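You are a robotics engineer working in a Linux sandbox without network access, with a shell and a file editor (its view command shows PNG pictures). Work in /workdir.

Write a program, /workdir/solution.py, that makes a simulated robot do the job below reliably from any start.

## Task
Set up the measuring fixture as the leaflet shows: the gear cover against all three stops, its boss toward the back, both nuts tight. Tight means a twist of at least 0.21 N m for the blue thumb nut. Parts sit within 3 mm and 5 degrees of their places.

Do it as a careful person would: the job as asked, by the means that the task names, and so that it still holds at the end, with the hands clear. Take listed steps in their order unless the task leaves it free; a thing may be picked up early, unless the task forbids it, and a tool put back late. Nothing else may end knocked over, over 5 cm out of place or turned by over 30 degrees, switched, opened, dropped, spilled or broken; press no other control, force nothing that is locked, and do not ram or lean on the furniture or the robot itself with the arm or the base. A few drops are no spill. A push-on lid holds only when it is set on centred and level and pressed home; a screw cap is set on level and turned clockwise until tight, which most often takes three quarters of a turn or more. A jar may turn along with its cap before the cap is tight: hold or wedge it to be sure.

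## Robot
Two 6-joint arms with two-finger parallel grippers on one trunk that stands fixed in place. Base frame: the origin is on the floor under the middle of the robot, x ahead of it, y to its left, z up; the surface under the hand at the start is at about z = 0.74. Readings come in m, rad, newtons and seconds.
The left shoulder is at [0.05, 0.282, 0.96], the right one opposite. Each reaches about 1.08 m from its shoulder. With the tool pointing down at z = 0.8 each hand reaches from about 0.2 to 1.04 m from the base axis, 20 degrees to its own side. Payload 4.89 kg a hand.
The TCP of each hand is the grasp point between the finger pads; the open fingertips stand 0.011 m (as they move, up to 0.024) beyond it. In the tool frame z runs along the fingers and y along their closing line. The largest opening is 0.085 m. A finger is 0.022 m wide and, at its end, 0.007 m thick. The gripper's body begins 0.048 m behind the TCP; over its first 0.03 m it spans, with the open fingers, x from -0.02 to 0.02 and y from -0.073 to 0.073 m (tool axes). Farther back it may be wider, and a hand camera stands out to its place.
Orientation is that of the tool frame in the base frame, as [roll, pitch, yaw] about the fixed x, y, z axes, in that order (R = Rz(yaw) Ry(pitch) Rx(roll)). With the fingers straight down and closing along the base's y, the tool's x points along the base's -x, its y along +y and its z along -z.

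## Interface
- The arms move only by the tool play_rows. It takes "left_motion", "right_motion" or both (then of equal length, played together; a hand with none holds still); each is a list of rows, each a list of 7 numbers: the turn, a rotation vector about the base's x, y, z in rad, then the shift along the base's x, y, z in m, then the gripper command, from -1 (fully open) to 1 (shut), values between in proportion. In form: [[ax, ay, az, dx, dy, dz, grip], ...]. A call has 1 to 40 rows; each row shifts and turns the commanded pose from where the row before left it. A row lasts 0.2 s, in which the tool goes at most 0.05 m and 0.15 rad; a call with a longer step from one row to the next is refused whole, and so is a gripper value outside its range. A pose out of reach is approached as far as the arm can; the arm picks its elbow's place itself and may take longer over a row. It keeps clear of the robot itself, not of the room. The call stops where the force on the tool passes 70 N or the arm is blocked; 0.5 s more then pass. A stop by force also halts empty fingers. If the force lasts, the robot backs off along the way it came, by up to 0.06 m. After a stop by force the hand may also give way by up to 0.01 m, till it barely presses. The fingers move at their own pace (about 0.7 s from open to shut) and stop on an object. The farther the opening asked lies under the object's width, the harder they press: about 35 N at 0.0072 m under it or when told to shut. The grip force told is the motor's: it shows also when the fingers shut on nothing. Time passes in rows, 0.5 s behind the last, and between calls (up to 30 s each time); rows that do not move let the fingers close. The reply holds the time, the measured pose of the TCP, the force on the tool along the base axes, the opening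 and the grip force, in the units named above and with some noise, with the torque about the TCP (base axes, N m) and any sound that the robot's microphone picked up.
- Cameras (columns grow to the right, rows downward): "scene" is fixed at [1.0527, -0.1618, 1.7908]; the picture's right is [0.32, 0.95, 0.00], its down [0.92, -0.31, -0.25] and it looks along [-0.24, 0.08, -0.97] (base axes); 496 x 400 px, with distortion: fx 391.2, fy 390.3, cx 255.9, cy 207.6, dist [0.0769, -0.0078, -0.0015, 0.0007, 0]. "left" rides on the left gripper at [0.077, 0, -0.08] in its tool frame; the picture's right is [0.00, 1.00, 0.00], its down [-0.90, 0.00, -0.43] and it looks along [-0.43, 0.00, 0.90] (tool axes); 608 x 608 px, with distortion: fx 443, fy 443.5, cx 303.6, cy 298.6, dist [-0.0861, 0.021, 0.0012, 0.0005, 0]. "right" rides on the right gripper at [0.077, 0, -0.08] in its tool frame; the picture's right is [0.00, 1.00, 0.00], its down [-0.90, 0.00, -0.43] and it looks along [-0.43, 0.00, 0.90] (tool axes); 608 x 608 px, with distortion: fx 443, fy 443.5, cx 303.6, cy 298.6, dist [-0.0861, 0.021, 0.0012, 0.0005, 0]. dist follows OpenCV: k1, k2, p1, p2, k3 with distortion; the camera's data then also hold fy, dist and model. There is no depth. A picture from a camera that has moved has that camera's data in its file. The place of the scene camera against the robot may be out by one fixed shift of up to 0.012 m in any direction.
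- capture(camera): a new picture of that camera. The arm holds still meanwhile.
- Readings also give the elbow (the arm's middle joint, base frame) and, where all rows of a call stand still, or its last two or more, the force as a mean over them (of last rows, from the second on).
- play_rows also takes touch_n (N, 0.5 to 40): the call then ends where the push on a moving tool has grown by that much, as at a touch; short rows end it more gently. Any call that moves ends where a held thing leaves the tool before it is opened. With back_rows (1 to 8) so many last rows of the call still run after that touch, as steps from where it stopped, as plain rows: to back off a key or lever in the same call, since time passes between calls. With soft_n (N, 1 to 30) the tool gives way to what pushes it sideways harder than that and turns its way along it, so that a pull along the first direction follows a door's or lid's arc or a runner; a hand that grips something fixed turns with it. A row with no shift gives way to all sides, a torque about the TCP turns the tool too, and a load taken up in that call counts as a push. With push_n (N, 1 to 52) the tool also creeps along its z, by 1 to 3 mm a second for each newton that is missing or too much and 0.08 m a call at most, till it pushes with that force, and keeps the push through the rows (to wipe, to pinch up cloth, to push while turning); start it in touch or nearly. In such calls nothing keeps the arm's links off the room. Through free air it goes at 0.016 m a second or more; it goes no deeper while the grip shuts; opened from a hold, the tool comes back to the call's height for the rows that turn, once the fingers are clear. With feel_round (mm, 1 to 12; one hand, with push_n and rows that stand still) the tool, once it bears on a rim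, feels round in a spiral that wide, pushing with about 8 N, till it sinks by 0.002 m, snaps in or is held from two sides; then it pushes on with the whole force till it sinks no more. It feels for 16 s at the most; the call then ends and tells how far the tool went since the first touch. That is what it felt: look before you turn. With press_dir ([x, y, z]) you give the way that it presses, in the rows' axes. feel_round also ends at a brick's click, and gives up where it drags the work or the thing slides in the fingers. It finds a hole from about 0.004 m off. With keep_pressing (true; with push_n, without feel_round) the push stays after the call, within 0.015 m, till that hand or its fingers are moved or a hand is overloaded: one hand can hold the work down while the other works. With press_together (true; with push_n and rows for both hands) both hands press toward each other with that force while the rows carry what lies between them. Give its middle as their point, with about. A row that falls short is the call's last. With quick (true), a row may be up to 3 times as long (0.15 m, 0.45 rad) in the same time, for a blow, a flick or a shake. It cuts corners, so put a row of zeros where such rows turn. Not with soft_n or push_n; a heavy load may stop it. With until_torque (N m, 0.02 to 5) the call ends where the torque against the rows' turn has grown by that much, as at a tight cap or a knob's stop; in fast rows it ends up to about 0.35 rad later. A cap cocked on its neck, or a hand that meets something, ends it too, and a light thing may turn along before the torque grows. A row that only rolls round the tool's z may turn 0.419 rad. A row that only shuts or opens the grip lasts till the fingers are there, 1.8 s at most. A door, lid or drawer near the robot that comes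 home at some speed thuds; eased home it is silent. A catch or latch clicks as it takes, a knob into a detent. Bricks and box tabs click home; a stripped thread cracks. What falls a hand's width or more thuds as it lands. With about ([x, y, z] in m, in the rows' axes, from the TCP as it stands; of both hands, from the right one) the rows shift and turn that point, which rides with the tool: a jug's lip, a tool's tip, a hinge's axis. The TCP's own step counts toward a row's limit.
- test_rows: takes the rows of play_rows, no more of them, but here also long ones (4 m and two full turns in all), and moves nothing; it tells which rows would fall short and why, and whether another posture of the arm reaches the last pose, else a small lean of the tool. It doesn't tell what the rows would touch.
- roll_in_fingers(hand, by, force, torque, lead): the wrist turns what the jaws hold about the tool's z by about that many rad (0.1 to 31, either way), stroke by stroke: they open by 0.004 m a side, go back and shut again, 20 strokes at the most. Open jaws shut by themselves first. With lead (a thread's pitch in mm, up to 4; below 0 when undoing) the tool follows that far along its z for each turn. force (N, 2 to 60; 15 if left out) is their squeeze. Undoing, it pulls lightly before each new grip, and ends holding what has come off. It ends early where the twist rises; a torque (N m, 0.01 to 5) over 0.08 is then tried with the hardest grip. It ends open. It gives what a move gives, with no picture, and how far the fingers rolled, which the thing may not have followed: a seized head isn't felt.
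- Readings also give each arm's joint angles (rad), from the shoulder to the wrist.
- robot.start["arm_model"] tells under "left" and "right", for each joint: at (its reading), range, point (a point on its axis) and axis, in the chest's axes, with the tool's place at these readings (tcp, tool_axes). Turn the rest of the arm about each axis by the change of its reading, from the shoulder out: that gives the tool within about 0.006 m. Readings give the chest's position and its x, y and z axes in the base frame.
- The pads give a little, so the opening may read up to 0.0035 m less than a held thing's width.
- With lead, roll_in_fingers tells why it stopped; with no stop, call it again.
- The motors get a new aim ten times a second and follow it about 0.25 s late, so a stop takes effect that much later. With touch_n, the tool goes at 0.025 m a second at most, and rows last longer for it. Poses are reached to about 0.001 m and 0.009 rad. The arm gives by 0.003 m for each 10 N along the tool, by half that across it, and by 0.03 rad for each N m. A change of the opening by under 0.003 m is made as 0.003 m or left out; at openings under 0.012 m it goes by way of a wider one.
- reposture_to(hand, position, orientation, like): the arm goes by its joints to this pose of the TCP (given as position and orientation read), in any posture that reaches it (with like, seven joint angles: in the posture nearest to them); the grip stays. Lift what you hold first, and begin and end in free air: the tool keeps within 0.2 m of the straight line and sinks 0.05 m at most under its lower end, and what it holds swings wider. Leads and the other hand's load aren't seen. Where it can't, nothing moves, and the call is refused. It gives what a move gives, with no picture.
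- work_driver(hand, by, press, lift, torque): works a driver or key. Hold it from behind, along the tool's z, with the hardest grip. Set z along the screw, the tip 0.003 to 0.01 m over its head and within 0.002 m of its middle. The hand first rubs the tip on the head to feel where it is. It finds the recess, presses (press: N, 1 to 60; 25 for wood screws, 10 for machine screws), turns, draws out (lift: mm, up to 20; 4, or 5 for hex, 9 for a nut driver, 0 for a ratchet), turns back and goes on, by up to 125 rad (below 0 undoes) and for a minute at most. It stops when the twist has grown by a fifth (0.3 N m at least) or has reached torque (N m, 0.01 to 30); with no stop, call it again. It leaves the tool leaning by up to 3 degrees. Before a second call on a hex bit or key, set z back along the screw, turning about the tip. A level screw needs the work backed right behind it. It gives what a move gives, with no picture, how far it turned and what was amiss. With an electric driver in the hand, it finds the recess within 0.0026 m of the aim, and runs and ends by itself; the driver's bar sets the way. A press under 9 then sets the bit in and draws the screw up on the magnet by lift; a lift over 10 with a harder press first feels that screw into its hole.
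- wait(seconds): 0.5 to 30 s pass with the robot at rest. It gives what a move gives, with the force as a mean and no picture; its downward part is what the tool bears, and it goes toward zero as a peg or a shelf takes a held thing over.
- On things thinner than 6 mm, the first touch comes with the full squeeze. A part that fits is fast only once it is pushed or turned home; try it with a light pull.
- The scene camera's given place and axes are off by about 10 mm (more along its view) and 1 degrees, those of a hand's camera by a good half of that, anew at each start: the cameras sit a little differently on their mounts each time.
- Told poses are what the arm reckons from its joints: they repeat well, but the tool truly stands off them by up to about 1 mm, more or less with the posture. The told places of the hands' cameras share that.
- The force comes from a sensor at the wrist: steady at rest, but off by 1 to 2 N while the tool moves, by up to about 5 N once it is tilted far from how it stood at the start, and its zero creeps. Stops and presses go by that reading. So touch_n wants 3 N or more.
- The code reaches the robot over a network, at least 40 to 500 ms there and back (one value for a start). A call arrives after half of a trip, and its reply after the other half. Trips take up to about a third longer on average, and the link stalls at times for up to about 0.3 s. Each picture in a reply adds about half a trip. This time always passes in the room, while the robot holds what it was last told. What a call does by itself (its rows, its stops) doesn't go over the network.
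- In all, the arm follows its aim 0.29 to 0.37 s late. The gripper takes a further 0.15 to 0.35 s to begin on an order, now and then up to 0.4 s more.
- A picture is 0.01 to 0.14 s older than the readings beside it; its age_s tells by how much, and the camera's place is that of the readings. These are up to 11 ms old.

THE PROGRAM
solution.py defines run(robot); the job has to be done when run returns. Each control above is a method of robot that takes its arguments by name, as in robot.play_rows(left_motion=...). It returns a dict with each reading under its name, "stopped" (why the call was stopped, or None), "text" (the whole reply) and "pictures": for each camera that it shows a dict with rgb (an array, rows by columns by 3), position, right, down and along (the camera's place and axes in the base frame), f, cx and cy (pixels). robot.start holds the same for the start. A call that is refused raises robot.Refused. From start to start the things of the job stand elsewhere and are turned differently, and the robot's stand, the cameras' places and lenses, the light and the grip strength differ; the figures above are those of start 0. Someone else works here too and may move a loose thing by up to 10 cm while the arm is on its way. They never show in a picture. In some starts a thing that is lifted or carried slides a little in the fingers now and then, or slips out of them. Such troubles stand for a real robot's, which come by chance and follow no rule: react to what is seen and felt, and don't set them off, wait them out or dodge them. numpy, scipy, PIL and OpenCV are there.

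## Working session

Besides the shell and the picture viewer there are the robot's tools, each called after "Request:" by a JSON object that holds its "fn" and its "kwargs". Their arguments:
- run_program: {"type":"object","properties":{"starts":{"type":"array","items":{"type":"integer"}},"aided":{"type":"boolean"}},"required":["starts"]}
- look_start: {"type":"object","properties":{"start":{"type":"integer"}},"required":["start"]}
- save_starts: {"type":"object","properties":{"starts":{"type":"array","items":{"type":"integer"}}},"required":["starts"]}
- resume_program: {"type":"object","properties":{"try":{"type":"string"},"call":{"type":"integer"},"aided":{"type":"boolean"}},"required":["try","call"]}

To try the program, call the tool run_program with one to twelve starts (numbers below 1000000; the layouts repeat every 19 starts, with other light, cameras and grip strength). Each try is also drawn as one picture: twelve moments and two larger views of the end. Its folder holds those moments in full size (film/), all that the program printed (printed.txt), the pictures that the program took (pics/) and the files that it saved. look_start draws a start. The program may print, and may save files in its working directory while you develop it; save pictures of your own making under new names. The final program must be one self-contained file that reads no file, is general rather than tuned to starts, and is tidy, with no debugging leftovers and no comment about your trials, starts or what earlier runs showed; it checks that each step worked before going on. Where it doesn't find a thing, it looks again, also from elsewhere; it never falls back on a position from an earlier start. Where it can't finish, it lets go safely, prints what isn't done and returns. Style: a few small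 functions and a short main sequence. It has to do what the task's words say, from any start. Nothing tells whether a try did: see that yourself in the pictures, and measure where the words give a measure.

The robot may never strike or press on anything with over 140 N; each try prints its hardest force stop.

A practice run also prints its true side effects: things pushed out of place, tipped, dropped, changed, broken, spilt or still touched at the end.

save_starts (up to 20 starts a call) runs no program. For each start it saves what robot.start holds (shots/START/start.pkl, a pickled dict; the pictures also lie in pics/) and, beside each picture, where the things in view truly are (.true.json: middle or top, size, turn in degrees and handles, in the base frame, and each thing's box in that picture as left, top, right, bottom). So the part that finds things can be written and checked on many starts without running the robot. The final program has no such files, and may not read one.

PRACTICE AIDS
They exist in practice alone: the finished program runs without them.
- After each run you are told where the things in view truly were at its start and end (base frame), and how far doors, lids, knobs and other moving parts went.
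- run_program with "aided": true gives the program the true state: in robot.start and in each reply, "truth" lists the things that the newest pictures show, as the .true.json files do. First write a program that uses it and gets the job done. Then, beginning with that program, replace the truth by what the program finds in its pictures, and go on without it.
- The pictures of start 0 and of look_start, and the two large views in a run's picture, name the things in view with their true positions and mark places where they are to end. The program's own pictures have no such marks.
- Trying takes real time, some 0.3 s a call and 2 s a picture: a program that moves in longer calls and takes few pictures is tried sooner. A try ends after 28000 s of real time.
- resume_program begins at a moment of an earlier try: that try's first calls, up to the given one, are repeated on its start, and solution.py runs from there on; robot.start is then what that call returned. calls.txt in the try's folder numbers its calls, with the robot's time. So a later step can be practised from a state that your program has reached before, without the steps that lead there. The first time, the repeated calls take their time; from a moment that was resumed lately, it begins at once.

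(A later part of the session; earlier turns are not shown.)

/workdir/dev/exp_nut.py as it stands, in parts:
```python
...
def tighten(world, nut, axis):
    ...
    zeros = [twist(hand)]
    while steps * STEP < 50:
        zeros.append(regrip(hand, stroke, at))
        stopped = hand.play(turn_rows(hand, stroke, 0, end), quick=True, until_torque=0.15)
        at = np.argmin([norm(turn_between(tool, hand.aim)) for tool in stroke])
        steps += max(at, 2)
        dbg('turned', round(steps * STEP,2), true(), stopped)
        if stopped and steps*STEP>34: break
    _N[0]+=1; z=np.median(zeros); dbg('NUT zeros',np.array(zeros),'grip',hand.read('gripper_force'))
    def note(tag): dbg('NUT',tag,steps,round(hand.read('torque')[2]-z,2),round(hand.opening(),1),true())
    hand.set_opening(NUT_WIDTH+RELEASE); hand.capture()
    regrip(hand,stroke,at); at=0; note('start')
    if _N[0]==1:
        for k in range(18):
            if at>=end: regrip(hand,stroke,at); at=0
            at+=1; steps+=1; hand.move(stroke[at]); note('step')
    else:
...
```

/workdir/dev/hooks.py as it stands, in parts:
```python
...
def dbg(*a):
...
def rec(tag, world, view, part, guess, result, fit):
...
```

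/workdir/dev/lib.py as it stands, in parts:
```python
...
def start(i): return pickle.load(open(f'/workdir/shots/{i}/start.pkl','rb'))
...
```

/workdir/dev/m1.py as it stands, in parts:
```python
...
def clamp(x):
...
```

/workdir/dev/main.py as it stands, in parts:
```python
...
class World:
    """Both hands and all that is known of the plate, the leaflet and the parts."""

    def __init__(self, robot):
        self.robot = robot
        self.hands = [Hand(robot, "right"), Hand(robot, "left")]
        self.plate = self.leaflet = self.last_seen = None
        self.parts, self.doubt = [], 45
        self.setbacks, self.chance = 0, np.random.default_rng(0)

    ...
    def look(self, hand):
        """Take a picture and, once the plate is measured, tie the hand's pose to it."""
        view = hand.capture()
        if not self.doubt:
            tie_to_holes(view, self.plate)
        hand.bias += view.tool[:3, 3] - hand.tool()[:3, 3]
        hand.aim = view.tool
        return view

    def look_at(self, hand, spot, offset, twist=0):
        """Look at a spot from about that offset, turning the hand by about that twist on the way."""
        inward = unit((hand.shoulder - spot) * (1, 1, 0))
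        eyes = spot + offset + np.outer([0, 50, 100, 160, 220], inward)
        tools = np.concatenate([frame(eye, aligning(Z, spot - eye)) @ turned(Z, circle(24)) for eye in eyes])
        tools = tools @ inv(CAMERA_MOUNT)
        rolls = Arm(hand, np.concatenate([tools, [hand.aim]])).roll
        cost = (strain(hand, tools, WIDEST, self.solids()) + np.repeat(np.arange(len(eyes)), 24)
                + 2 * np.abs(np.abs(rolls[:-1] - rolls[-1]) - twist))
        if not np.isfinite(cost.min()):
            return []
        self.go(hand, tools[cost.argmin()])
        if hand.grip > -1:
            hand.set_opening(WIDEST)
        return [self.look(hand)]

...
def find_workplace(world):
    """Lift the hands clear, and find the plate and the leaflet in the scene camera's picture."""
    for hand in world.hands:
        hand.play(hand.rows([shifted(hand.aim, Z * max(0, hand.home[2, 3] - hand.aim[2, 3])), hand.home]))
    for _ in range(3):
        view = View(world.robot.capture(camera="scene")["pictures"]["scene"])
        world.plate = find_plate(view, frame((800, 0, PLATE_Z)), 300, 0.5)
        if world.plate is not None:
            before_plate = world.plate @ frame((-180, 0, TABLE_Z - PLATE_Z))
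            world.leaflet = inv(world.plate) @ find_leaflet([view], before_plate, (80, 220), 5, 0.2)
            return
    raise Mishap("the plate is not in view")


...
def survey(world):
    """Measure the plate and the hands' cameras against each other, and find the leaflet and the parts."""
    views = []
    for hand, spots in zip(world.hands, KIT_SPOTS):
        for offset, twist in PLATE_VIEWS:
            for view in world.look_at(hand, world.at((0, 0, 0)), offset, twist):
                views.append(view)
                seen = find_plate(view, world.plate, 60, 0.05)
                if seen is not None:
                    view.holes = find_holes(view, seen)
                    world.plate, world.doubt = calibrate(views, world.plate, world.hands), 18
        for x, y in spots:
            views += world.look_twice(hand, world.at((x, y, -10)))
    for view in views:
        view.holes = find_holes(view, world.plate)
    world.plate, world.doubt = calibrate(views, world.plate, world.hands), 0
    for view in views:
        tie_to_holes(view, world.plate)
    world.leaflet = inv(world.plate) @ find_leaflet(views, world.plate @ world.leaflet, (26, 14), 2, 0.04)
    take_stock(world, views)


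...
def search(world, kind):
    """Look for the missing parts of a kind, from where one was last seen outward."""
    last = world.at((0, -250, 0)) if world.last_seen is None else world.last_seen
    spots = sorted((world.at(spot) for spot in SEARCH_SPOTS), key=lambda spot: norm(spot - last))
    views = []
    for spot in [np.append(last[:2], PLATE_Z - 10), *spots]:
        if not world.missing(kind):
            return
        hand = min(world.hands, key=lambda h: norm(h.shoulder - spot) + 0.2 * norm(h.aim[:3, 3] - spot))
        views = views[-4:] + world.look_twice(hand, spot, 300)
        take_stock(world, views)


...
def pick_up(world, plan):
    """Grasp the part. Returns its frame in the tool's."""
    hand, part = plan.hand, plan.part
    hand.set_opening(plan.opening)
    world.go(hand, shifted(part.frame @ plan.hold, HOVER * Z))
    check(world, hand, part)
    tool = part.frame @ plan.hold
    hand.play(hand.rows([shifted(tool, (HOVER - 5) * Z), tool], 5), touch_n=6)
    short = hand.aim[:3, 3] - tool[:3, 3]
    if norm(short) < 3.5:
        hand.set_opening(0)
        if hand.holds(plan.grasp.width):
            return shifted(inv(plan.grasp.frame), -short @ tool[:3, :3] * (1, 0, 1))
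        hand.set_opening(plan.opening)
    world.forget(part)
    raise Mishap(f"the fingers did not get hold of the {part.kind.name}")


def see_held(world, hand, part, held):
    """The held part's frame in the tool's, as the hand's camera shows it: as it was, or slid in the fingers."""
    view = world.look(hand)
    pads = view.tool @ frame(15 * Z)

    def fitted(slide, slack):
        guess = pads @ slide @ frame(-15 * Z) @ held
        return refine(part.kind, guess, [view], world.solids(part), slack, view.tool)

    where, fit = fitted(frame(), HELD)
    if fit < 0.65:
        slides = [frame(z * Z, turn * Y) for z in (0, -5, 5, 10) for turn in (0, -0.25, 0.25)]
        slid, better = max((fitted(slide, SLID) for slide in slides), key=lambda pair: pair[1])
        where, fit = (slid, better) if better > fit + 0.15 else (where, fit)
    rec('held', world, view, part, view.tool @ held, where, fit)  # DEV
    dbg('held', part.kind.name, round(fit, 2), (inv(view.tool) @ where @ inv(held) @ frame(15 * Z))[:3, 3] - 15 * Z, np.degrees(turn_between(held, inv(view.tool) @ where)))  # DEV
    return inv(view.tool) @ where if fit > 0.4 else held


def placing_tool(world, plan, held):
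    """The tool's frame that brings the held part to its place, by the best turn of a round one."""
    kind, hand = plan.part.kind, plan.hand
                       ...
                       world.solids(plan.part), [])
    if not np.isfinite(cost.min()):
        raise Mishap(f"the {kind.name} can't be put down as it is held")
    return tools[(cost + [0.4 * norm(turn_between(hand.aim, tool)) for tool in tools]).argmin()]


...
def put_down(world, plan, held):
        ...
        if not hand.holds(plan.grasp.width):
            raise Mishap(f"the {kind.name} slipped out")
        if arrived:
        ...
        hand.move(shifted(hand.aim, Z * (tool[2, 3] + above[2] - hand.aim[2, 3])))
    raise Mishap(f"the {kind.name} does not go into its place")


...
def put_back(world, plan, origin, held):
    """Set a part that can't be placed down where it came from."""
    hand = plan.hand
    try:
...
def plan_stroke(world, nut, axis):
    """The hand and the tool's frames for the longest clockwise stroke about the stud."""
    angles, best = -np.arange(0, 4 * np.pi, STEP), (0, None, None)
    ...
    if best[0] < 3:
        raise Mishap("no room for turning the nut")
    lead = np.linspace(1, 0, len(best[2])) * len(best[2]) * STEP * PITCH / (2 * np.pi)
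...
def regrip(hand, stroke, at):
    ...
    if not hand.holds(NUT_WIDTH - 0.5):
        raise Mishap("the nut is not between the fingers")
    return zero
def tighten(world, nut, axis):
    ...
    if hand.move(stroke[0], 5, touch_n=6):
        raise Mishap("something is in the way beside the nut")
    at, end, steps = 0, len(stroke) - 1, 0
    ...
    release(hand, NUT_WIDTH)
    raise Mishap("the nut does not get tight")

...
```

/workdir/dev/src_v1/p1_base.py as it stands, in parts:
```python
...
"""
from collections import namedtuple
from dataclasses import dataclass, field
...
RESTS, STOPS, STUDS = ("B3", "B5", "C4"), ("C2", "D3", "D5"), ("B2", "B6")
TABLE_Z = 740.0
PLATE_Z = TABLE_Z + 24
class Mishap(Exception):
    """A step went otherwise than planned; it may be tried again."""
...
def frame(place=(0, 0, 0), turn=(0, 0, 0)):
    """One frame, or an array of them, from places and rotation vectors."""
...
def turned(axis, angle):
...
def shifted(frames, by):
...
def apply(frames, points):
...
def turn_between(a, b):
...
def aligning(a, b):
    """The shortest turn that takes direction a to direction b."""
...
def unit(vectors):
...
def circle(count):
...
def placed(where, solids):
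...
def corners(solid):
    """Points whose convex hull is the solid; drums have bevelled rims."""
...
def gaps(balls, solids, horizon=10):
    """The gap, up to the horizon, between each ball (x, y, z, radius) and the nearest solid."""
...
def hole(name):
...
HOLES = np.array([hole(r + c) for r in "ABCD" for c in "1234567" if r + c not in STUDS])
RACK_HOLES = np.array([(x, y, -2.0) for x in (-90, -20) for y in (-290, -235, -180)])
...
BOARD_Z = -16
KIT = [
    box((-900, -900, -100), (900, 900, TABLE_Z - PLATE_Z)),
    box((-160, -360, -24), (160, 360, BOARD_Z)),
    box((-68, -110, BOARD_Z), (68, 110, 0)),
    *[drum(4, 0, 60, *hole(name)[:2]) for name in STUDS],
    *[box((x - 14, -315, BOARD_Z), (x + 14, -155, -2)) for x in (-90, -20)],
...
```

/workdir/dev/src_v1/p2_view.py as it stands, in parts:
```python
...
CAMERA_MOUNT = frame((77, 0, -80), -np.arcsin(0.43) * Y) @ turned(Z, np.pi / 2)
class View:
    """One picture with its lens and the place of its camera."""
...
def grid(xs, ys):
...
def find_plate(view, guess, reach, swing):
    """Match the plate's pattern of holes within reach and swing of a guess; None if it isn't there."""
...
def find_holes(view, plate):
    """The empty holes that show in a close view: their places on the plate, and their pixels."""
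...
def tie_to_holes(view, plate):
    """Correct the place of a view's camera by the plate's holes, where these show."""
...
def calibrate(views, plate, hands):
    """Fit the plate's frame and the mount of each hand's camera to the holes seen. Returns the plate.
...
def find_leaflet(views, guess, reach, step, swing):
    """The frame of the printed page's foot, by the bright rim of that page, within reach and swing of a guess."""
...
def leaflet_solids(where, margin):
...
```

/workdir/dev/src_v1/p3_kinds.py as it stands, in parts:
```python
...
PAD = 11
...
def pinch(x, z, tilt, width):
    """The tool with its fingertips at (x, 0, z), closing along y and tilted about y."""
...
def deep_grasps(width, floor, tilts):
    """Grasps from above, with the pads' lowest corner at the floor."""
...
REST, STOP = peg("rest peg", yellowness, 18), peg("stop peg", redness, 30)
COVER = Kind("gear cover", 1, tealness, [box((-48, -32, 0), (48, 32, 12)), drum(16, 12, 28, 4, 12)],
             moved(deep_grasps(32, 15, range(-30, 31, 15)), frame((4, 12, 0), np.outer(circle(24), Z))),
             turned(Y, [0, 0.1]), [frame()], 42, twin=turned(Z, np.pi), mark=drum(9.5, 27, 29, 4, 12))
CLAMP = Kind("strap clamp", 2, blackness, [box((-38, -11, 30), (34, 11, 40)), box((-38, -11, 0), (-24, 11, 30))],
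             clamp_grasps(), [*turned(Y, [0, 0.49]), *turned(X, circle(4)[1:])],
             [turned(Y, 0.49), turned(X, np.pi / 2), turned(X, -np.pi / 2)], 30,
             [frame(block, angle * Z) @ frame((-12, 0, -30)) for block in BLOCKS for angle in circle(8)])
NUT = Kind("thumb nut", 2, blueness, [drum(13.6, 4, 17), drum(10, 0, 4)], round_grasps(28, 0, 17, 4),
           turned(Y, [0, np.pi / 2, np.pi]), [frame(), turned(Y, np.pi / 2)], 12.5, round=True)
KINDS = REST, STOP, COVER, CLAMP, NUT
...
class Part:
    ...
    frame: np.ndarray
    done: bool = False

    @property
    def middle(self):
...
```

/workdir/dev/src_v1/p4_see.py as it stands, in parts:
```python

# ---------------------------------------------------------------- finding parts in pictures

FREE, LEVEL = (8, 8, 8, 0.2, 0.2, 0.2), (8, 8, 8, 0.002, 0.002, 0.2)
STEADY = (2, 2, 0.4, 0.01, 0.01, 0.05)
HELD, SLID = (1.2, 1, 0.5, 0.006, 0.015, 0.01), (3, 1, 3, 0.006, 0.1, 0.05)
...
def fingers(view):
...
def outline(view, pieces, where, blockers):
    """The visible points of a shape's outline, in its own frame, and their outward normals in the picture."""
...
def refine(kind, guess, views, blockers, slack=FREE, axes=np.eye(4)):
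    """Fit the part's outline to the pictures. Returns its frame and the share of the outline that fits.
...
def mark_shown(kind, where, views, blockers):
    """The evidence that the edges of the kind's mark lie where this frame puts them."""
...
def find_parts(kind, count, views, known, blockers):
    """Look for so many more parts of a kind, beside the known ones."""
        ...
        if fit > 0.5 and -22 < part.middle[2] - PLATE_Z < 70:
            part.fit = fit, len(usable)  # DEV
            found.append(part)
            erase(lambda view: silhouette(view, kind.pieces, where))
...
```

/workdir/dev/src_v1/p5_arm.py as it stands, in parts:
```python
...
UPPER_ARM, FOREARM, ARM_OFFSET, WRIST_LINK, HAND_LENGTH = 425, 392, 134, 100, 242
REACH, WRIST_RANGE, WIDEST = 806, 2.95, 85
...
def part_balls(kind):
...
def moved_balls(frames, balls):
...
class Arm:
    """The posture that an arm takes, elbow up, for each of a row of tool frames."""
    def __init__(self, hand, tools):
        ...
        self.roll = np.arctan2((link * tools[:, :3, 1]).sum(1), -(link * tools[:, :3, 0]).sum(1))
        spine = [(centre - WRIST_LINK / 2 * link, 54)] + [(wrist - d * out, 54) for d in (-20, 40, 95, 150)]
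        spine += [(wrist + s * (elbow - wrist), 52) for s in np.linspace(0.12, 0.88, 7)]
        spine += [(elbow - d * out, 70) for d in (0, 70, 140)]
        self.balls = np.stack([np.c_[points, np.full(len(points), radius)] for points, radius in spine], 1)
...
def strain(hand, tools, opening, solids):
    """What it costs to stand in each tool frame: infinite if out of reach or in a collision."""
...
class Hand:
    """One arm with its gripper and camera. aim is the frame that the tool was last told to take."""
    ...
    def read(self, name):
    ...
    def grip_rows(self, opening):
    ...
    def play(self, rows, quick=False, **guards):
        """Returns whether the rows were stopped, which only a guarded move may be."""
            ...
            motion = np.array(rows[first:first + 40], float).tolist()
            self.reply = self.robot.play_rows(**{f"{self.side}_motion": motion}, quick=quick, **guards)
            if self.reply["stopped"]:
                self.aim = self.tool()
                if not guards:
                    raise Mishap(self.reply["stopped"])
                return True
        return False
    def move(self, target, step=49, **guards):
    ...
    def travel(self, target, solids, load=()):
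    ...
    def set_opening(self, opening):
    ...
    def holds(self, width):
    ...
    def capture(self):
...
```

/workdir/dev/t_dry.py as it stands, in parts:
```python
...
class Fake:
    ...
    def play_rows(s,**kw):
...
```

```bash
cd /workdir/dev/src; python3 - <<'E'
import re
def sub(f,a,b,n=1):
    s=open(f).read(); assert s.count(a)>=1,(f,a); open(f,'w').write(s.replace(a,b) if n==0 else s.replace(a,b,n))
# kinds / parts
sub('p3_kinds.py','''    done: bool = False
''','''    place: object = None        # the place in the fixture that it has taken
    tight: bool = False
''')
sub('p4_see.py','''STEADY = (2, 2, 0.4, 0.01, 0.01, 0.05)''','''STEADY, PLACED = (2, 2, 0.4, 0.01, 0.01, 0.05), (2, 2, 1, 0.02, 0.02, 0.05)''')
sub('p4_see.py','''            part.fit = fit, len(usable)  # DEV
''','''            part.fit = fit, len(usable)  # DEV
''')
# arm
sub('p5_arm.py','''        spine = [(centre - WRIST_LINK / 2 * link, 54)] + [(wrist - d * out, 54) for d in (-20, 40, 95, 150)]
        spine += [(wrist + s * (elbow - wrist), 52) for s in np.linspace(0.12, 0.88, 7)]
        spine += [(elbow - d * out, 70) for d in (0, 70, 140)]''','''        spine = [(centre - WRIST_LINK / 2 * link, 62)] + [(wrist - d * out, 70) for d in (-20, 40, 95, 150)]
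        spine += [(wrist + s * (elbow - wrist), 66) for s in np.linspace(0.12, 0.88, 7)]
        spine += [(elbow - d * out, 80) for d in (0, 70, 140)]''')
sub('p5_arm.py','''            self.reply = self.robot.play_rows(**{f"{self.side}_motion": motion}, quick=quick, **guards)
''','''            try:
                self.reply = self.robot.play_rows(**{f"{self.side}_motion": motion}, quick=quick, **guards)
            except self.robot.Refused as refusal:
                self.aim = self.tool()
                raise Mishap(str(refusal)) from refusal
''')
E
cat > p6_world.py <<'E'


# ---------------------------------------------------------------- the workplace

class World:
    """Both hands and all that is known of the plate, the leaflet and the parts."""

    def __init__(self, robot):
        self.robot = robot
        self.hands = [Hand(robot, "right"), Hand(robot, "left")]
        self.plate = self.leaflet = self.last_seen = None
        self.parts, self.doubt = [], 45
        self.setbacks, self.chance = 0, np.random.default_rng(0)

    def solids(self, without=None):
        found = placed(self.plate, KIT + leaflet_solids(self.leaflet, self.doubt))
        return found + [s for part in self.parts if part is not without for s in placed(part.frame, part.kind.solids)]

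    def at(self, place):
        return apply(self.plate, np.array([place], float))[0]

    def missing(self, kind):
        return kind.count - sum(part.kind is kind for part in self.parts)

    def loose(self, kinds=KINDS):
        return [part for part in self.parts if part.kind in kinds and not part.place]

    def forget(self, part):
        self.parts.remove(part)
        self.last_seen = part.middle

    def hand_for(self, spot):
        return min(self.hands, key=lambda h: norm(h.shoulder - spot) + 0.4 * norm(h.aim[:3, 3] - spot))

    def park(self, hands):
        for hand in hands:
            if norm(hand.aim[:3, 3] - hand.home[:3, 3]) > 20:
                hand.travel(hand.home, self.solids())

    def go(self, hand, target, load=(), without=None):
        self.park([other for other in self.hands if other is not hand])
        hand.travel(target, self.solids(without), load)

    def look(self, hand):
        """Take a picture and, once the plate is measured, tie the hand's pose to it."""
        view = hand.capture()
        if not self.doubt:
            tie_to_holes(view, self.plate)
        hand.bias += view.tool[:3, 3] - hand.tool()[:3, 3]
        hand.aim = view.tool
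        return view

    def look_at(self, hand, spot, offset, twist=0):
        """Look at a spot from about that offset, turning the hand by about that twist on the way."""
        inward = unit((hand.shoulder - spot) * (1, 1, 0))
        eyes = spot + offset + np.outer([0, 50, 100, 160, 220], inward)
        tools = np.concatenate([frame(eye, aligning(Z, spot - eye)) @ turned(Z, circle(24)) for eye in eyes])
        tools = tools @ inv(CAMERA_MOUNT)
        rolls = Arm(hand, np.concatenate([tools, [hand.aim]])).roll
        cost = (strain(hand, tools, WIDEST, self.solids()) + np.repeat(np.arange(len(eyes)), 24)
                + 2 * np.abs(np.abs(rolls[:-1] - rolls[-1]) - twist))
        if not np.isfinite(cost.min()):
            return []
        self.go(hand, tools[cost.argmin()])
        if hand.grip > -1:
            hand.set_opening(WIDEST)
        return [self.look(hand)]

    def look_twice(self, hand, spot, height=350):
        """Two pictures of a spot, one from either side; after setbacks, from other sides."""
        angle = self.chance.normal(0, 0.25 * self.setbacks)
        side = np.array([np.sin(angle), np.cos(angle), 0]) * np.copysign(90, hand.aim[1, 3] - spot[1])
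        return [view for s in (side, -side) for view in self.look_at(hand, spot, s + (-30, 0, height))]


def find_workplace(world):
    """Lift the hands clear, and find the plate and the leaflet in the scene camera's picture."""
    for hand in world.hands:
        hand.play(hand.rows([shifted(hand.aim, Z * max(0, hand.home[2, 3] - hand.aim[2, 3])), hand.home]))
    for _ in range(3):
        view = View(world.robot.capture(camera="scene")["pictures"]["scene"])
        world.plate = find_plate(view, frame((800, 0, PLATE_Z)), 300, 0.5)
        if world.plate is not None:
            before_plate = world.plate @ frame((-180, 0, TABLE_Z - PLATE_Z))
            world.leaflet = inv(world.plate) @ find_leaflet([view], before_plate, (80, 220), 5, 0.2)
            return
    raise Mishap("the plate is not in view")


PLATE_VIEWS = ((-40, 0, 330), 0), ((0, -80, 230), 1.4), ((80, 30, 230), 1.4), ((-80, 40, 220), 1.4)
KIT_SPOTS = [(-90, -250), (80, -250)], [(-20, 270)]
SEARCH_SPOTS = [(x, y, -10) for x in (-130, 30, 190) for y in (-450, -250, 0, 250, 450)]


def survey(world):
    """Measure the plate and the hands' cameras against each other, and find the leaflet and the parts."""
    views = []
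    for hand, spots in zip(world.hands, KIT_SPOTS):
        for offset, twist in PLATE_VIEWS:
            for view in world.look_at(hand, world.at((0, 0, 0)), offset, twist):
                views.append(view)
                seen = find_plate(view, world.plate, 60, 0.05)
                if seen is not None:
                    view.holes = find_holes(view, seen)
                    world.plate, world.doubt = calibrate(views, world.plate, world.hands), 18
        for x, y in spots:
            views += world.look_twice(hand, world.at((x, y, -10)))
    for view in views:
        view.holes = find_holes(view, world.plate)
    world.plate, world.doubt = calibrate(views, world.plate, world.hands), 0
    for view in views:
        tie_to_holes(view, world.plate)
    world.leaflet = inv(world.plate) @ find_leaflet(views, world.plate @ world.leaflet, (26, 14), 2, 0.04)
    take_stock(world, views)


def ground_gap(world, kind, where):
    """How far a part's lowest points are above the kit; a shank that stands in a hole doesn't count."""
    holes = apply(world.plate, np.vstack([HOLES, RACK_HOLES]))
    in_hole = where[2, 2] > 0.95 and norm(holes - where[:3, 3], axis=1).min() < 5
    points = apply(where, np.vstack([corners(solid) for solid in (kind.body if in_hole else kind.solids)]))
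    lowest = points[points[:, 2] < points[:, 2].min() + 1.5]
    return gaps(np.c_[lowest + 12 * Z, np.full(len(lowest), 12)], placed(world.plate, KIT)).min()


def settled(world, kind, where):
    """The frame in which a part seen there rests on the kit; None if it would be sunk into it."""
    for option in (where, where @ kind.twin) if kind.shank else (where,):
        gap = ground_gap(world, kind, option)
        if abs(gap) < 3.5:
            return shifted(option, -gap * Z)
    return where if ground_gap(world, kind, where) > -6 else None


def showing(world, part, views):
    """The views that show at least half of a part's outline."""
    def points(view, blockers):
        return len(outline(view, part.kind.pieces, part.frame, blockers)[0])

    return [view for view in views if points(view, world.solids(part)) > max(15, points(view, []) / 2)]


def take_stock(world, views):
    """Forget the loose parts that these pictures show to be gone, and find those that are missing."""
    for part in world.loose():
        shown = showing(world, part, views)
        if shown and refine(part.kind, part.frame, shown, world.solids(part), STEADY)[1] < 0.4:
            world.forget(part)
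    for kind in KINDS:
        for part in find_parts(kind, world.missing(kind), views, world.parts, world.solids()):
            dbg('found', kind.name, part.middle - world.plate[:3, 3], part.frame[:3, 2], round(part.fit[0], 2), part.fit[1], round(ground_gap(world, kind, part.frame), 1))  # DEV
            part.frame = settled(world, kind, part.frame)
            if part.frame is not None:
                world.parts.append(part)


def search(world, kind):
    """Look for the missing parts of a kind, from where one was last seen outward."""
    last = world.at((0, -250, 0)) if world.last_seen is None else world.last_seen
    spots = sorted((world.at(spot) for spot in SEARCH_SPOTS), key=lambda spot: norm(spot - last))
    views = []
    for spot in [np.append(last[:2], PLATE_Z - 10), *spots]:
        if not world.missing(kind):
            return
        views = views[-4:] + world.look_twice(world.hand_for(spot), spot, 300)
        take_stock(world, views)


def check(world, part, views, slack=STEADY):
    """Correct a part's frame by close pictures. It is a mishap if it isn't there, or lies the other way round."""
    kind, blockers = part.kind, world.solids(part)
    where, fit = refine(kind, part.frame, views, blockers, slack)
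    rec('check', world, views[0], part, part.frame, where, fit)  # DEV
    dbg('check', kind.name, round(fit, 2), len(views), where[:3, 3] - part.frame[:3, 3], np.degrees(turn_between(part.frame, where)))  # DEV
    if fit < 0.4:
        world.forget(part)
        raise Mishap(f"a {kind.name} is not where it was")
    part.frame = where
    if kind.shank and not part.place:
        as_known, reverse = (mark_shown(kind, w, views, blockers) for w in (where, where @ kind.twin))
        if reverse > as_known + 1.6:
            part.frame = where @ kind.twin
            raise Mishap(f"a {kind.name} lies the other way round")
E
cat > p7_plan.py <<'E'


# ---------------------------------------------------------------- planning

Plan = namedtuple("Plan", "cost part hand grasp hold opening goal")
HOVER, RELEASE, PEG_DROP, REGRASP = 45, 8, 4, 8
SKEWS = np.array([(0, 0, 0)] + [(size * np.cos(a), 0, size * np.sin(a)) for size in (0.2, 0.4, 0.6) for a in circle(8)])


def stroke_cost(hand, tools, width, opening, others, own):
    """The worst strain in coming down on a part with open fingers, and in shutting them."""
    cost = np.zeros(len(tools))
    for height, gap, solids in [(0, width, others)] + [(h, opening, others + own) for h in (0, HOVER, 10, 24)]:
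        free = np.isfinite(cost)
        if free.any():
            cost[free] = np.maximum(cost[free], strain(hand, shifted(tools[free], height * Z), gap, solids))
    return cost


def tool_choices(kind, where):
    """The tool's frames by grasp and by turn about a round part's axis."""
    turns = turned(Z, circle(24 if kind.round else 1))
    return where @ turns @ np.array([grasp.frame for grasp in kind.grasps])[:, None]


def grasp_costs(world, part, where, tools, clearance):
    """The costs by hand, grasp and choice of the tool's frame, with the part in that frame."""
    widths = np.array([grasp.width for grasp in part.kind.grasps])
    others, own = world.solids(part), placed(where, part.kind.solids)
    costs = np.zeros((len(world.hands), *tools.shape[:2]))
    for width in set(widths):
        for cost, hand in zip(costs, world.hands):
            row, opening = tools[widths == width].reshape(-1, 4, 4), min(WIDEST, width + clearance)
            cost[widths == width] = stroke_cost(hand, row, width, opening, others, own).reshape(-1, tools.shape[1])
    return costs


def place_costs(world, part, goals):
    """The costs by goal, hand and grasp. An upright peg may be let go just above its seat."""
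    goals = [shifted(goal, Z * PEG_DROP * (bool(part.kind.shank) and goal[2, 2] > 0.9)) for goal in goals]
    return np.array([grasp_costs(world, part, g, tool_choices(part.kind, g), RELEASE).min(-1) for g in goals])


def plan_pick(world, part, goals, onward, thorough):
    """The cheapest way to take a part up, given what each grasp costs from there on, by goal and hand.

    Askew fingers turn a clamp as they shut. After setbacks, chance leads to other grasps.
    """
    tools, clearances = tool_choices(part.kind, part.frame), (14, 8)
    extra = np.array([[grasp.cost] for grasp in part.kind.grasps])
    if thorough and part.kind is CLAMP:
        tools, clearances = tools @ frame(18 * Z, SKEWS) @ frame(-18 * Z), (14, 8, 30)
        extra = extra + np.outer([max(grasp.width, 22) for grasp in CLAMP.grasps], norm(SKEWS, axis=1))
    picks = np.stack([grasp_costs(world, part, part.frame, tools, c) + extra for c in clearances], -1)
    total = onward + picks.min((2, 3)) + world.chance.uniform(0, 3 * world.setbacks, picks.shape[:2])
    p, h, g = np.unravel_index(total.argmin(), total.shape)
    t, c = np.unravel_index(picks[h, g].argmin(), picks[h, g].shape)
    grasp = part.kind.grasps[g]
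    return Plan(total.min(), part, world.hands[h], grasp, inv(part.frame) @ tools[g, t],
                min(WIDEST, grasp.width + clearances[c]), goals[p])


def spare_places(world, part):
    """Free places for setting the part down: its spare seats, and roomy spots in both hands' reach."""
    kind, others = part.kind, world.solids(part)
    places = [p for p in (world.plate @ seat for seat in kind.seats)
              if gaps(moved_balls(p, part_balls(kind)), others[len(KIT):]).min() > 6]
    spots = apply(world.plate, grid(range(-120, 121, 10), range(-320, 321, 10)).reshape(-1, 3) + BOARD_Z * Z)
    room = gaps(np.c_[spots, np.full(len(spots), kind.radius)], others[2:], 40)
    merit = np.where(room > 4, room, -1e3) - np.max([norm(spots - h.shoulder, axis=1) for h in world.hands], 0) / 8
    for _ in range(7):
        spot = spots[merit.argmax()]
        for posture in kind.stable:
            posture = posture @ frame(-kind.middle)
            lowest = apply(posture, np.vstack(kind.pieces))[:, 2].min()
            headings = circle(1 if kind.round and posture[2, 2] > 0.99 else 8)
            places += [frame(spot - lowest * Z, angle * Z) @ posture for angle in headings]
        merit[(norm(spots - spot, axis=1) < 110) | (room <= 4)] = -np.inf
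        if not np.isfinite(merit.max()):
            break
    return places


def plan_move(world, part, goal, thorough):
    """The best next move of a part toward its goal: straight there or, if thorough, by way of spare places."""
    goals = [goal] + (spare_places(world, part) if thorough else [])
    costs = place_costs(world, part, goals)
    onward, regrasp = costs[:1], REGRASP + np.array([grasp.cost for grasp in part.kind.grasps])
    for _ in range(3):
        from_spare = (costs[1:] + regrasp + onward.min(0)).min((1, 2), keepdims=True)
        onward = np.concatenate([costs[:1], costs[1:] + from_spare])
    return plan_pick(world, part, goals, onward, thorough)


def in_the_way(world, part, where):
    """The other parts that this one would meet in being lifted from that frame, or lowered to it."""
    balls = moved_balls(shifted(where, np.outer(range(4, HOVER, 6), Z)), part_balls(part.kind))
    return [other for other in world.parts
            if other is not part and gaps(balls, placed(other.frame, other.kind.solids)).min() < -4]


def plan_aside(world, parts):
    """Take the uppermost of these parts, or what lies on that, to a spare place."""
    part = max(parts, key=lambda p: p.middle[2])
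    above = [other for other in in_the_way(world, part, part.frame) if other.middle[2] > part.middle[2]]
    if above:
        return plan_aside(world, above)
    if part.tight:
        raise Mishap("a tight nut is in the way")
    goals = spare_places(world, part)
    return plan_pick(world, part, goals, place_costs(world, part, goals), True)


def on_plate(world, part):
    return (np.abs(apply(inv(world.plate), part.middle[None])[0, :2]) < (68, 110)).all()


def next_move(world, kind, goal):
    """The next move for getting a part of that kind to the goal; it may be one that makes room."""
    loose = world.loose([kind])
    loose = [part for part in loose if on_plate(world, part)] or loose
    for thorough, limit in ((False, 2 * REGRASP), (True, np.inf)):
        plan = min((plan_move(world, part, goal, thorough) for part in loose), key=lambda p: p.cost, default=None)
        if plan and plan.cost < limit:
            others = in_the_way(world, plan.part, plan.part.frame) + in_the_way(world, plan.part, plan.goal)
            return plan_aside(world, others) if others else plan
    wanted = [goal[:3, 3]] + [part.middle for part in loose]
    near = [other for other in world.loose() if other not in loose
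            and norm(wanted - other.middle, axis=1).min() < kind.radius + other.kind.radius + 25]
    return plan_aside(world, near) if near and loose else None
E
cat > p8_act.py <<'E'


# ---------------------------------------------------------------- moving a part

def pick_up(world, plan):
    """Grasp the part. Returns its frame in the tool's."""
    hand, part = plan.hand, plan.part
    hand.set_opening(plan.opening)
    world.go(hand, shifted(part.frame @ plan.hold, HOVER * Z))
    check(world, part, [world.look(hand)])
    tool = part.frame @ plan.hold
    hand.play(hand.rows([shifted(tool, (HOVER - 5) * Z), tool], 5), touch_n=6)
    short = hand.aim[:3, 3] - tool[:3, 3]
    if norm(short) < 3.5:
        hand.set_opening(0)
        if hand.holds(plan.grasp.width):
            return shifted(inv(plan.grasp.frame), -short @ tool[:3, :3] * (1, 0, 1))
    world.forget(part)
    release(hand, plan.opening)
    raise Mishap(f"the fingers did not get hold of a {part.kind.name}")


def see_held(world, hand, part, held):
    """The held part's frame in the tool's, as the hand's camera shows it: as it was, or slid in the fingers."""
    view = world.look(hand)
    pads = view.tool @ frame(15 * Z)

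    def fitted(slide, slack):
        guess = pads @ slide @ frame(-15 * Z) @ held
        return refine(part.kind, guess, [view], world.solids(part), slack, view.tool)

    where, fit = fitted(frame(), HELD)
    if fit < 0.65:
        slides = [frame(z * Z, turn * Y) for z in (0, -5, 5, 10) for turn in (0, -0.25, 0.25)]
        slid, better = max((fitted(slide, SLID) for slide in slides), key=lambda pair: pair[1])
        where, fit = (slid, better) if better > fit + 0.15 else (where, fit)
    rec('held', world, view, part, view.tool @ held, where, fit)  # DEV
    dbg('held', part.kind.name, round(fit, 2), (inv(view.tool) @ where @ inv(held) @ frame(15 * Z))[:3, 3] - 15 * Z, np.degrees(turn_between(held, inv(view.tool) @ where)))  # DEV
    return inv(view.tool) @ where if fit > 0.35 else held


def placing_tool(world, plan, held):
    """The tool's frame that brings the held part to its goal, by the best turn of a round one."""
    kind, hand = plan.part.kind, plan.hand
    tools = plan.goal @ turned(Z, circle(24 if kind.round else 1)) @ inv(held)
    cost = stroke_cost(hand, shifted(tools, PEG_DROP * Z), plan.grasp.width, plan.grasp.width + RELEASE,
                       world.solids(plan.part), [])
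    if not np.isfinite(cost.min()):
        raise Mishap(f"the {kind.name} can't be put down as it is held")
    return tools[(cost + [0.4 * norm(turn_between(hand.aim, tool)) for tool in tools]).argmin()]


def lower(plan, tool):
    """Lower the held part to its goal, feeling for the hole if it meets a rim. Returns whether it got there."""
    hand, kind = plan.hand, plan.part.kind

    def height():
        if not hand.holds(plan.grasp.width):
            raise Mishap(f"the {kind.name} slipped out")
        return hand.tool()[2, 3] - tool[2, 3]

    hand.play(hand.rows([shifted(tool, (kind.depth + 6) * Z), shifted(tool, -1.5 * Z)], 3.5), touch_n=6)
    dbg('lowered', round(height(), 1))  # DEV
    if 5 < height() < kind.depth + 3 and kind is not COVER and plan.goal[2, 2] > 0.99:
        hand.play(hand.rows([hand.aim] * 3), push_n=10, feel_round=4, press_dir=[0, 0, -1])
        hand.aim = hand.tool()
        dbg('felt', hand.aim[:3, 3] - tool[:3, 3])  # DEV
        if 2 < height() < kind.depth - 2:
            hand.move(shifted(hand.aim, -(height() + 1) * Z), 3.5, touch_n=10)
    return height() < 5


def put_down(world, plan, held):
    """Carry the held part to its goal, look how it sits in the fingers, and lower it there."""
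    hand, kind, tries = plan.hand, plan.part.kind, 0
    above = (kind.depth + 18) * Z
    while tries < 6:
        load = moved_balls(held, part_balls(kind))
        world.go(hand, shifted(placing_tool(world, plan, held), above), [load], plan.part)
        held = see_held(world, hand, plan.part, held)
        tool = placing_tool(world, plan, held)
        if norm(shifted(tool, above)[:3, 3] - hand.aim[:3, 3]) > 6 or norm(turn_between(tool, hand.aim)) > 0.1:
            tries += 1
        elif lower(plan, tool):
            return
        else:
            tries += 2
            hand.move(shifted(hand.aim, Z * (tool[2, 3] + above[2] - hand.aim[2, 3])))
    raise Mishap(f"the {kind.name} does not go into its place")


def release(hand, opening):
    hand.set_opening(opening)
    hand.move(shifted(hand.aim, HOVER * Z), 15)


def put_back(world, plan, origin, held):
    """Set a part that can't be placed down where it came from."""
    hand = plan.hand
    try:
        world.go(hand, shifted(origin, HOVER * Z), [moved_balls(held, part_balls(plan.part.kind))], plan.part)
    finally:
        if hand.holds(plan.grasp.width):
            hand.move(shifted(hand.aim, Z * (origin[2, 3] - 2 - hand.aim[2, 3])), 4, touch_n=5)
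            release(hand, plan.grasp.width + RELEASE)


def carry(world, plan):
    hand, part = plan.hand, plan.part
    dbg('PLAN', part.kind.name, hand.side, round(plan.cost, 1), plan.grasp.width, plan.opening, (part.frame @ plan.hold)[:3, 2], plan.goal[:3, 3] - world.plate[:3, 3])  # DEV
    held = pick_up(world, plan)
    origin, part.place = hand.aim, None
    try:
        put_down(world, plan, held)
    except Mishap:
        world.forget(part)
        if hand.holds(plan.grasp.width):
            put_back(world, plan, origin, held)
        world.last_seen = hand.aim[:3, 3]
        raise
    part.frame = plan.goal
    release(hand, plan.grasp.width + RELEASE)
    check(world, part, [world.look(hand)])


# ---------------------------------------------------------------- pushing a part

def plan_push(world, part, spot, direction):
    """The cost, hand and tool's frame for coming down with shut fingers at a spot and pushing on from there."""
    tips = np.array([pinch(0, PAD * np.sin(tilt), tilt, 0) for tilt in (0, 0.15, 0.3, 0.45)])
    tools = (frame(spot) @ turned(Z, np.arctan2(direction[1], direction[0]) + circle(8))[:, None] @ tips).reshape(-1, 4, 4)
    costs = np.array([np.maximum(stroke_cost(hand, tools, 0, 0, world.solids(), []),
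                                 strain(hand, shifted(tools, 20 * direction), 0, world.solids(part)))
                      + norm(hand.aim[:3, 3] - spot) / 200 + 1 - np.abs(tools[:, :3, 1] @ direction)
                      + [0.3 * norm(turn_between(hand.aim, tool)) for tool in tools] for hand in world.hands])
    h, t = np.unravel_index(costs.argmin(), costs.shape)
    return costs.min(), world.hands[h], tools[t]


def push(world, part, spot, direction, way):
    """Push a part gently, from a spot beside it, by that way at most."""
    cost, hand, tool = plan_push(world, part, spot, direction)
    if not np.isfinite(cost):
        raise Mishap(f"no room for pushing the {part.kind.name}")
    world.go(hand, shifted(tool, 30 * Z))
    hand.set_opening(0)
    world.look(hand)
    if not hand.move(tool, 5, touch_n=6):
        hand.move(shifted(tool, way * direction), way / 39.9, touch_n=4)
    dbg('pushed', round((hand.aim[:3, 3] - tool[:3, 3]) @ direction, 1), hand.read('force'))  # DEV
    back = hand.aim[:3, 3] + direction * min(0, direction @ (tool[:3, 3] - hand.aim[:3, 3]))
    hand.play(hand.rows(shifted(tool, back - tool[:3, 3] + np.outer((0, HOVER), Z)), 12))


# ---------------------------------------------------------------- tightening a nut

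PITCH, NUT_WIDTH, STEP = 1.25, 28, 0.11
SEATED, TIGHT, FIRM = 0.15, 0.25, 0.38      # N m: the nut touches, is tight with a margin, has had enough


def plan_stroke(world, nut, axis):
    """The hand and the tool's frames for the longest clockwise stroke about the stud."""
    angles, best = -np.arange(0, 4 * np.pi, STEP), (0, None, None)
    for hand in world.hands:
        for grasp in deep_grasps(NUT_WIDTH, 44.5, (0, 8, -8, 16, -16, 24, -24, 32, -32)):
            tools = axis @ turned(Z, angles) @ grasp.frame
            free = np.isfinite(stroke_cost(hand, tools, NUT_WIDTH, NUT_WIDTH + RELEASE, world.solids(nut), []))
            free &= Arm(hand, tools).spare > 4
            for first, last in np.flatnonzero(np.diff(np.r_[0, free, 0])).reshape(-1, 2):
                merit = (last - first) / (1 + 2 * grasp.cost) - norm(hand.aim[:3, 3] - axis[:3, 3]) / 200
                best = max(best, (merit, hand, tools[first:last]), key=lambda option: option[0])
    if best[0] < 3:
        raise Mishap("no room for turning the nut")
    lead = np.linspace(1, 0, len(best[2])) * len(best[2]) * STEP * PITCH / (2 * np.pi)
    return best[1], shifted(best[2], np.outer(lead, Z))


def twist(hand, axis):
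    """The torque on the tool about the stud."""
    lever = (hand.tool()[:3, 3] - axis[:3, 3]) / 1000
    return (hand.read("torque") + np.cross(lever, hand.read("force")))[2]


def turn_rows(hand, stroke, last):
    first = np.argmin([norm(turn_between(tool, hand.aim)) for tool in stroke])
    steps = np.linspace(first, last, int(abs(last - first) + 3) // 4 + 1).round().astype(int)
    return hand.rows(stroke[steps[1:]], swing=0.445)


def regrip(hand, stroke, axis):
    """Let go of the nut and take it again at the stroke's start. Returns the twist read with open fingers."""
    rows = hand.grip_rows(NUT_WIDTH + RELEASE) + turn_rows(hand, stroke, 0) + hand.rows([stroke[0]] * 3)
    hand.play(rows, quick=True)
    zero = twist(hand, axis)
    hand.set_opening(0)
    if not hand.holds(NUT_WIDTH - 0.5):
        raise Mishap("the nut is not between the fingers")
    return zero


def run_down(hand, stroke, axis):
    """Turn the nut in quick strokes until it touches the clamp."""
    for _ in range(int(50 / STEP / len(stroke)) + 1):
        regrip(hand, stroke, axis)
        if hand.play(turn_rows(hand, stroke, len(stroke) - 1), quick=True, until_torque=SEATED):
            dbg('seated after', _, np.argmin([norm(turn_between(tool, hand.aim)) for tool in stroke]), len(stroke))  # DEV
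            return
    raise Mishap("the nut does not run down")


def pull_tight(hand, stroke, axis):
    """Turn on bit by bit. Weak fingers slip round the nut's lobes, so the twist counts at its peak."""
    twists = []
    while len(twists) < 60:
        zero = regrip(hand, stroke, axis)
        for tool in stroke[1:16]:
            hand.move(tool)
            twists.append(twist(hand, axis) - zero)
            if max(twists) > max(TIGHT, FIRM - 0.004 * len(twists)):
                dbg('twists', round(zero, 2), hand.read('gripper_force'), np.array(twists))  # DEV
                return
    dbg('twists', round(zero, 2), hand.read('gripper_force'), np.array(twists))  # DEV
    raise Mishap("the nut does not get tight")


def tighten(world, nut):
    axis = world.plate @ frame(nut.place.frame[:3, 3] * (1, 1, 0))
    hand, stroke = plan_stroke(world, nut, axis)
    dbg('stroke', hand.side, len(stroke) * STEP, stroke[0][:3, 2])  # DEV
    hand.set_opening(NUT_WIDTH + RELEASE)
    world.go(hand, shifted(stroke[0], HOVER * Z))
    check(world, nut, [world.look(hand)])
    try:
        if hand.move(stroke[0], 5, touch_n=6):
            raise Mishap("something is in the way beside the nut")
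        run_down(hand, stroke, axis)
        nut.frame = axis @ frame(40 * Z)
        pull_tight(hand, stroke, axis)
        nut.tight = True
    finally:
        release(hand, NUT_WIDTH + RELEASE)
E
cat > p9_main.py <<'E'


# ---------------------------------------------------------------- the job

@dataclass(eq=False)
class Place:
    """Where the leaflet shows a part, in the plate's frame, and how far off it may be in millimetres and radians."""
    kind: Kind
    name: str
    frame: np.ndarray
    reach: float = 4
    swing: float = np.inf


PEG_PLACES = [Place(kind, f"in {name}", frame(hole(name))) for kind, names in ((REST, RESTS), (STOP, STOPS))
              for name in names]
COVER_PLACE = Place(COVER, "on the rests", frame((-3, -2.5, 18), np.pi / 2 * Z), 10, 0.12)
CLAMP_PLACES = [Place(CLAMP, f"on {name}", frame(hole(name), heading * Z), 2.5, 0.045)
                for name, heading in zip(STUDS, (np.pi / 2, -np.pi / 2))]
NUT_PLACES = [Place(NUT, f"on {name}", frame(hole(name) + 47.5 * Z)) for name in STUDS[::-1]]
PUSHES = ((72, 13, 3), -Y, STOPS[:1]), ((4, -56, 3), -X, STOPS[1:])     # from where by the cover, which way, to which stops


def is_at(world, part, place, leeway=1.0):
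    off = inv(world.plate @ place.frame) @ part.frame
    return (part.kind is place.kind and norm(off[:2, 3]) < leeway * place.reach and -10 < off[2, 3] < leeway * 3
            and off[2, 2] > np.cos(leeway * 0.08) and abs(np.arctan2(off[1, 0], off[0, 0])) < leeway * place.swing)


def bring(world, place):
    """Get a part to that place, unless one is there already. Returns the part."""
    for world.setbacks in (0, 0, 0, *range(1, 12)):
        for part in world.parts:
            if part.place is place or is_at(world, part, place):
                part.place, world.setbacks = place, 0
                return part
        try:
            search(world, place.kind)
            if any(is_at(world, part, place) for part in world.parts):
                continue
            plan = next_move(world, place.kind, world.plate @ place.frame)
            if plan and np.isfinite(plan.cost):
                carry(world, plan)
            else:
                dbg('NO PLAN')  # DEV
                for part in world.loose([place.kind]):
                    world.forget(part)
        except Mishap as mishap:
            dbg('MISHAP', mishap)  # DEV
            continue
    raise Mishap(f"no {place.kind.name} could be brought {place.name}")


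def inspect(world):
    """Measure from above whether the placed parts are still at their places, the uppermost first."""
    search(world, COVER)
    spot = world.at((0, 0, 20))
    views = world.look_twice(world.hand_for(spot), spot, 210)
    for part in sorted((p for p in world.parts if p.place), key=lambda p: -KINDS.index(p.kind)):
        shown = showing(world, part, views)
        if shown:
            check(world, part, shown, PLACED)
        if not is_at(world, part, part.place, 1.6):
            part.place = None
            raise Mishap(f"a {part.kind.name} has left its place")


def gap_to(world, cover, stops):
    """The widest gap between the cover and these stops."""
    heads = np.array([(*world.at(hole(name) + 24 * Z), 8) for name in stops])
    return gaps(heads, placed(cover.frame, COVER.solids), 30).max()


def seat_cover(world):
    """Lay the cover on the rests, and push it until it touches all three stops."""
    cover = bring(world, COVER_PLACE)
    for _ in range(4):
        dbg('gaps', np.array([gap_to(world, cover, [name]) for name in STOPS]))  # DEV
        if gap_to(world, cover, STOPS) < 0.4:
            return
        for spot, direction, stops in PUSHES:
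            gap, direction = gap_to(world, cover, stops), world.plate[:3, :3] @ direction
            if gap > 0:
                push(world, cover, apply(cover.frame, np.array([spot]))[0], direction, 23 + gap)
                cover.frame = shifted(cover.frame, (gap + 0.7) * direction)
        inspect(world)
    raise Mishap("the cover does not stay against the stops")


def assemble(world):
    """Each step passes over what is done already, so the whole can be begun again after a mishap."""
    for place in PEG_PLACES:
        bring(world, place)
    inspect(world)
    seat_cover(world)
    nuts = [bring(world, place) for place in CLAMP_PLACES + NUT_PLACES][2:]
    inspect(world)
    seat_cover(world)
    for nut in nuts:
        if not nut.tight:
            tighten(world, nut)
    inspect(world)
    seat_cover(world)


def persist(step, world, tries):
    for left in reversed(range(tries)):
        try:
            return step(world)
        except Mishap as mishap:
            dbg('RESTART', mishap)  # DEV
            if not left:
                raise


def undone(world):
    places = PEG_PLACES + [COVER_PLACE] + CLAMP_PLACES + NUT_PLACES
    taken = [part.place for part in world.parts if part.tight or part.kind is not NUT]
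    return ", ".join(f"{place.kind.name} {place.name}" for place in places if place not in taken)


def run(robot):
    world = World(robot)
    try:
        persist(find_workplace, world, 3)
        persist(survey, world, 2)
        persist(assemble, world, 5)
    except Mishap as mishap:
        print(f"Not finished: {mishap}. Not done: {undone(world) or 'the last check'}.")
    with suppress(Mishap):
        if world.plate is not None:
            world.park(world.hands)
E
sed -i 's/^from collections import namedtuple/from collections import namedtuple\nfrom contextlib import suppress/' p1_base.py; cat ../t_dry.py
```

```text
# kinematic dry run of the survey with a fake robot: checks poses, routes and time
from lib import *
import main
class Fake:
    class Refused(Exception): pass
    def __init__(s,i):
        s.start=start(i); s.state=dict(s.start); s.t=0; s.n=0
        s.F={h:frame(np.array(s.start[h+'_position'])*1000,Rotation.from_euler('xyz',s.start[h+'_orientation']).as_rotvec()) for h in('left','right')}
    def play_rows(s,**kw):
        for h in('left','right'):
            for r in kw.get(h+'_motion',[]):
                assert norm(r[:3])<=.15*(3 if kw.get('quick') else 1) and norm(r[3:6])<=.05,r
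                F=s.F[h]; p=F[:3,3]+np.array(r[3:6])*1000; F=frame(turn=r[:3])@F; F[:3,3]=p; s.F[h]=F; s.t+=.2
                s.state[h+'_grip_width']=(1-r[6])/2*.085
            s.state[h+'_position']=s.F[h][:3,3]/1000; s.state[h+'_orientation']=Rotation.from_matrix(s.F[h][:3,:3]).as_euler('xyz')
        s.t+=.8; s.n+=1
        return dict(s.state,stopped=None)
    def capture(s,camera):
        P=dict(s.start['pictures'][camera])
        if camera!='scene':
            C=s.F[camera]@CAMERA_MOUNT; P.update(position=C[:3,3]/1000,right=C[:3,0],down=C[:3,1],along=C[:3,2],rgb=P['rgb']*0+100)
        return dict(pictures={camera:P})
if __name__=='__main__':
  for i in (0,1,2,12,17):
    r=Fake(i); w=World(r); t=time.time(); find_workplace(w); w.plate=frame((*PLATES[i],764))
    la=World.look_at
    def look_at(self,hand,spot,offset,twist=0):
        v=la(self,hand,spot,offset,twist); w.doubt=8
        a=Arm(hand,hand.aim[None])
        print('  ',hand.side,spot,offset,None if v is None else (v.eye-spot,hand.aim[:3,2],a.roll,a.spare),round(r.t,1)); return v
    w.look_at=look_at.__get__(w)
    survey(w); print(i,r.t,time.time()-t)
```

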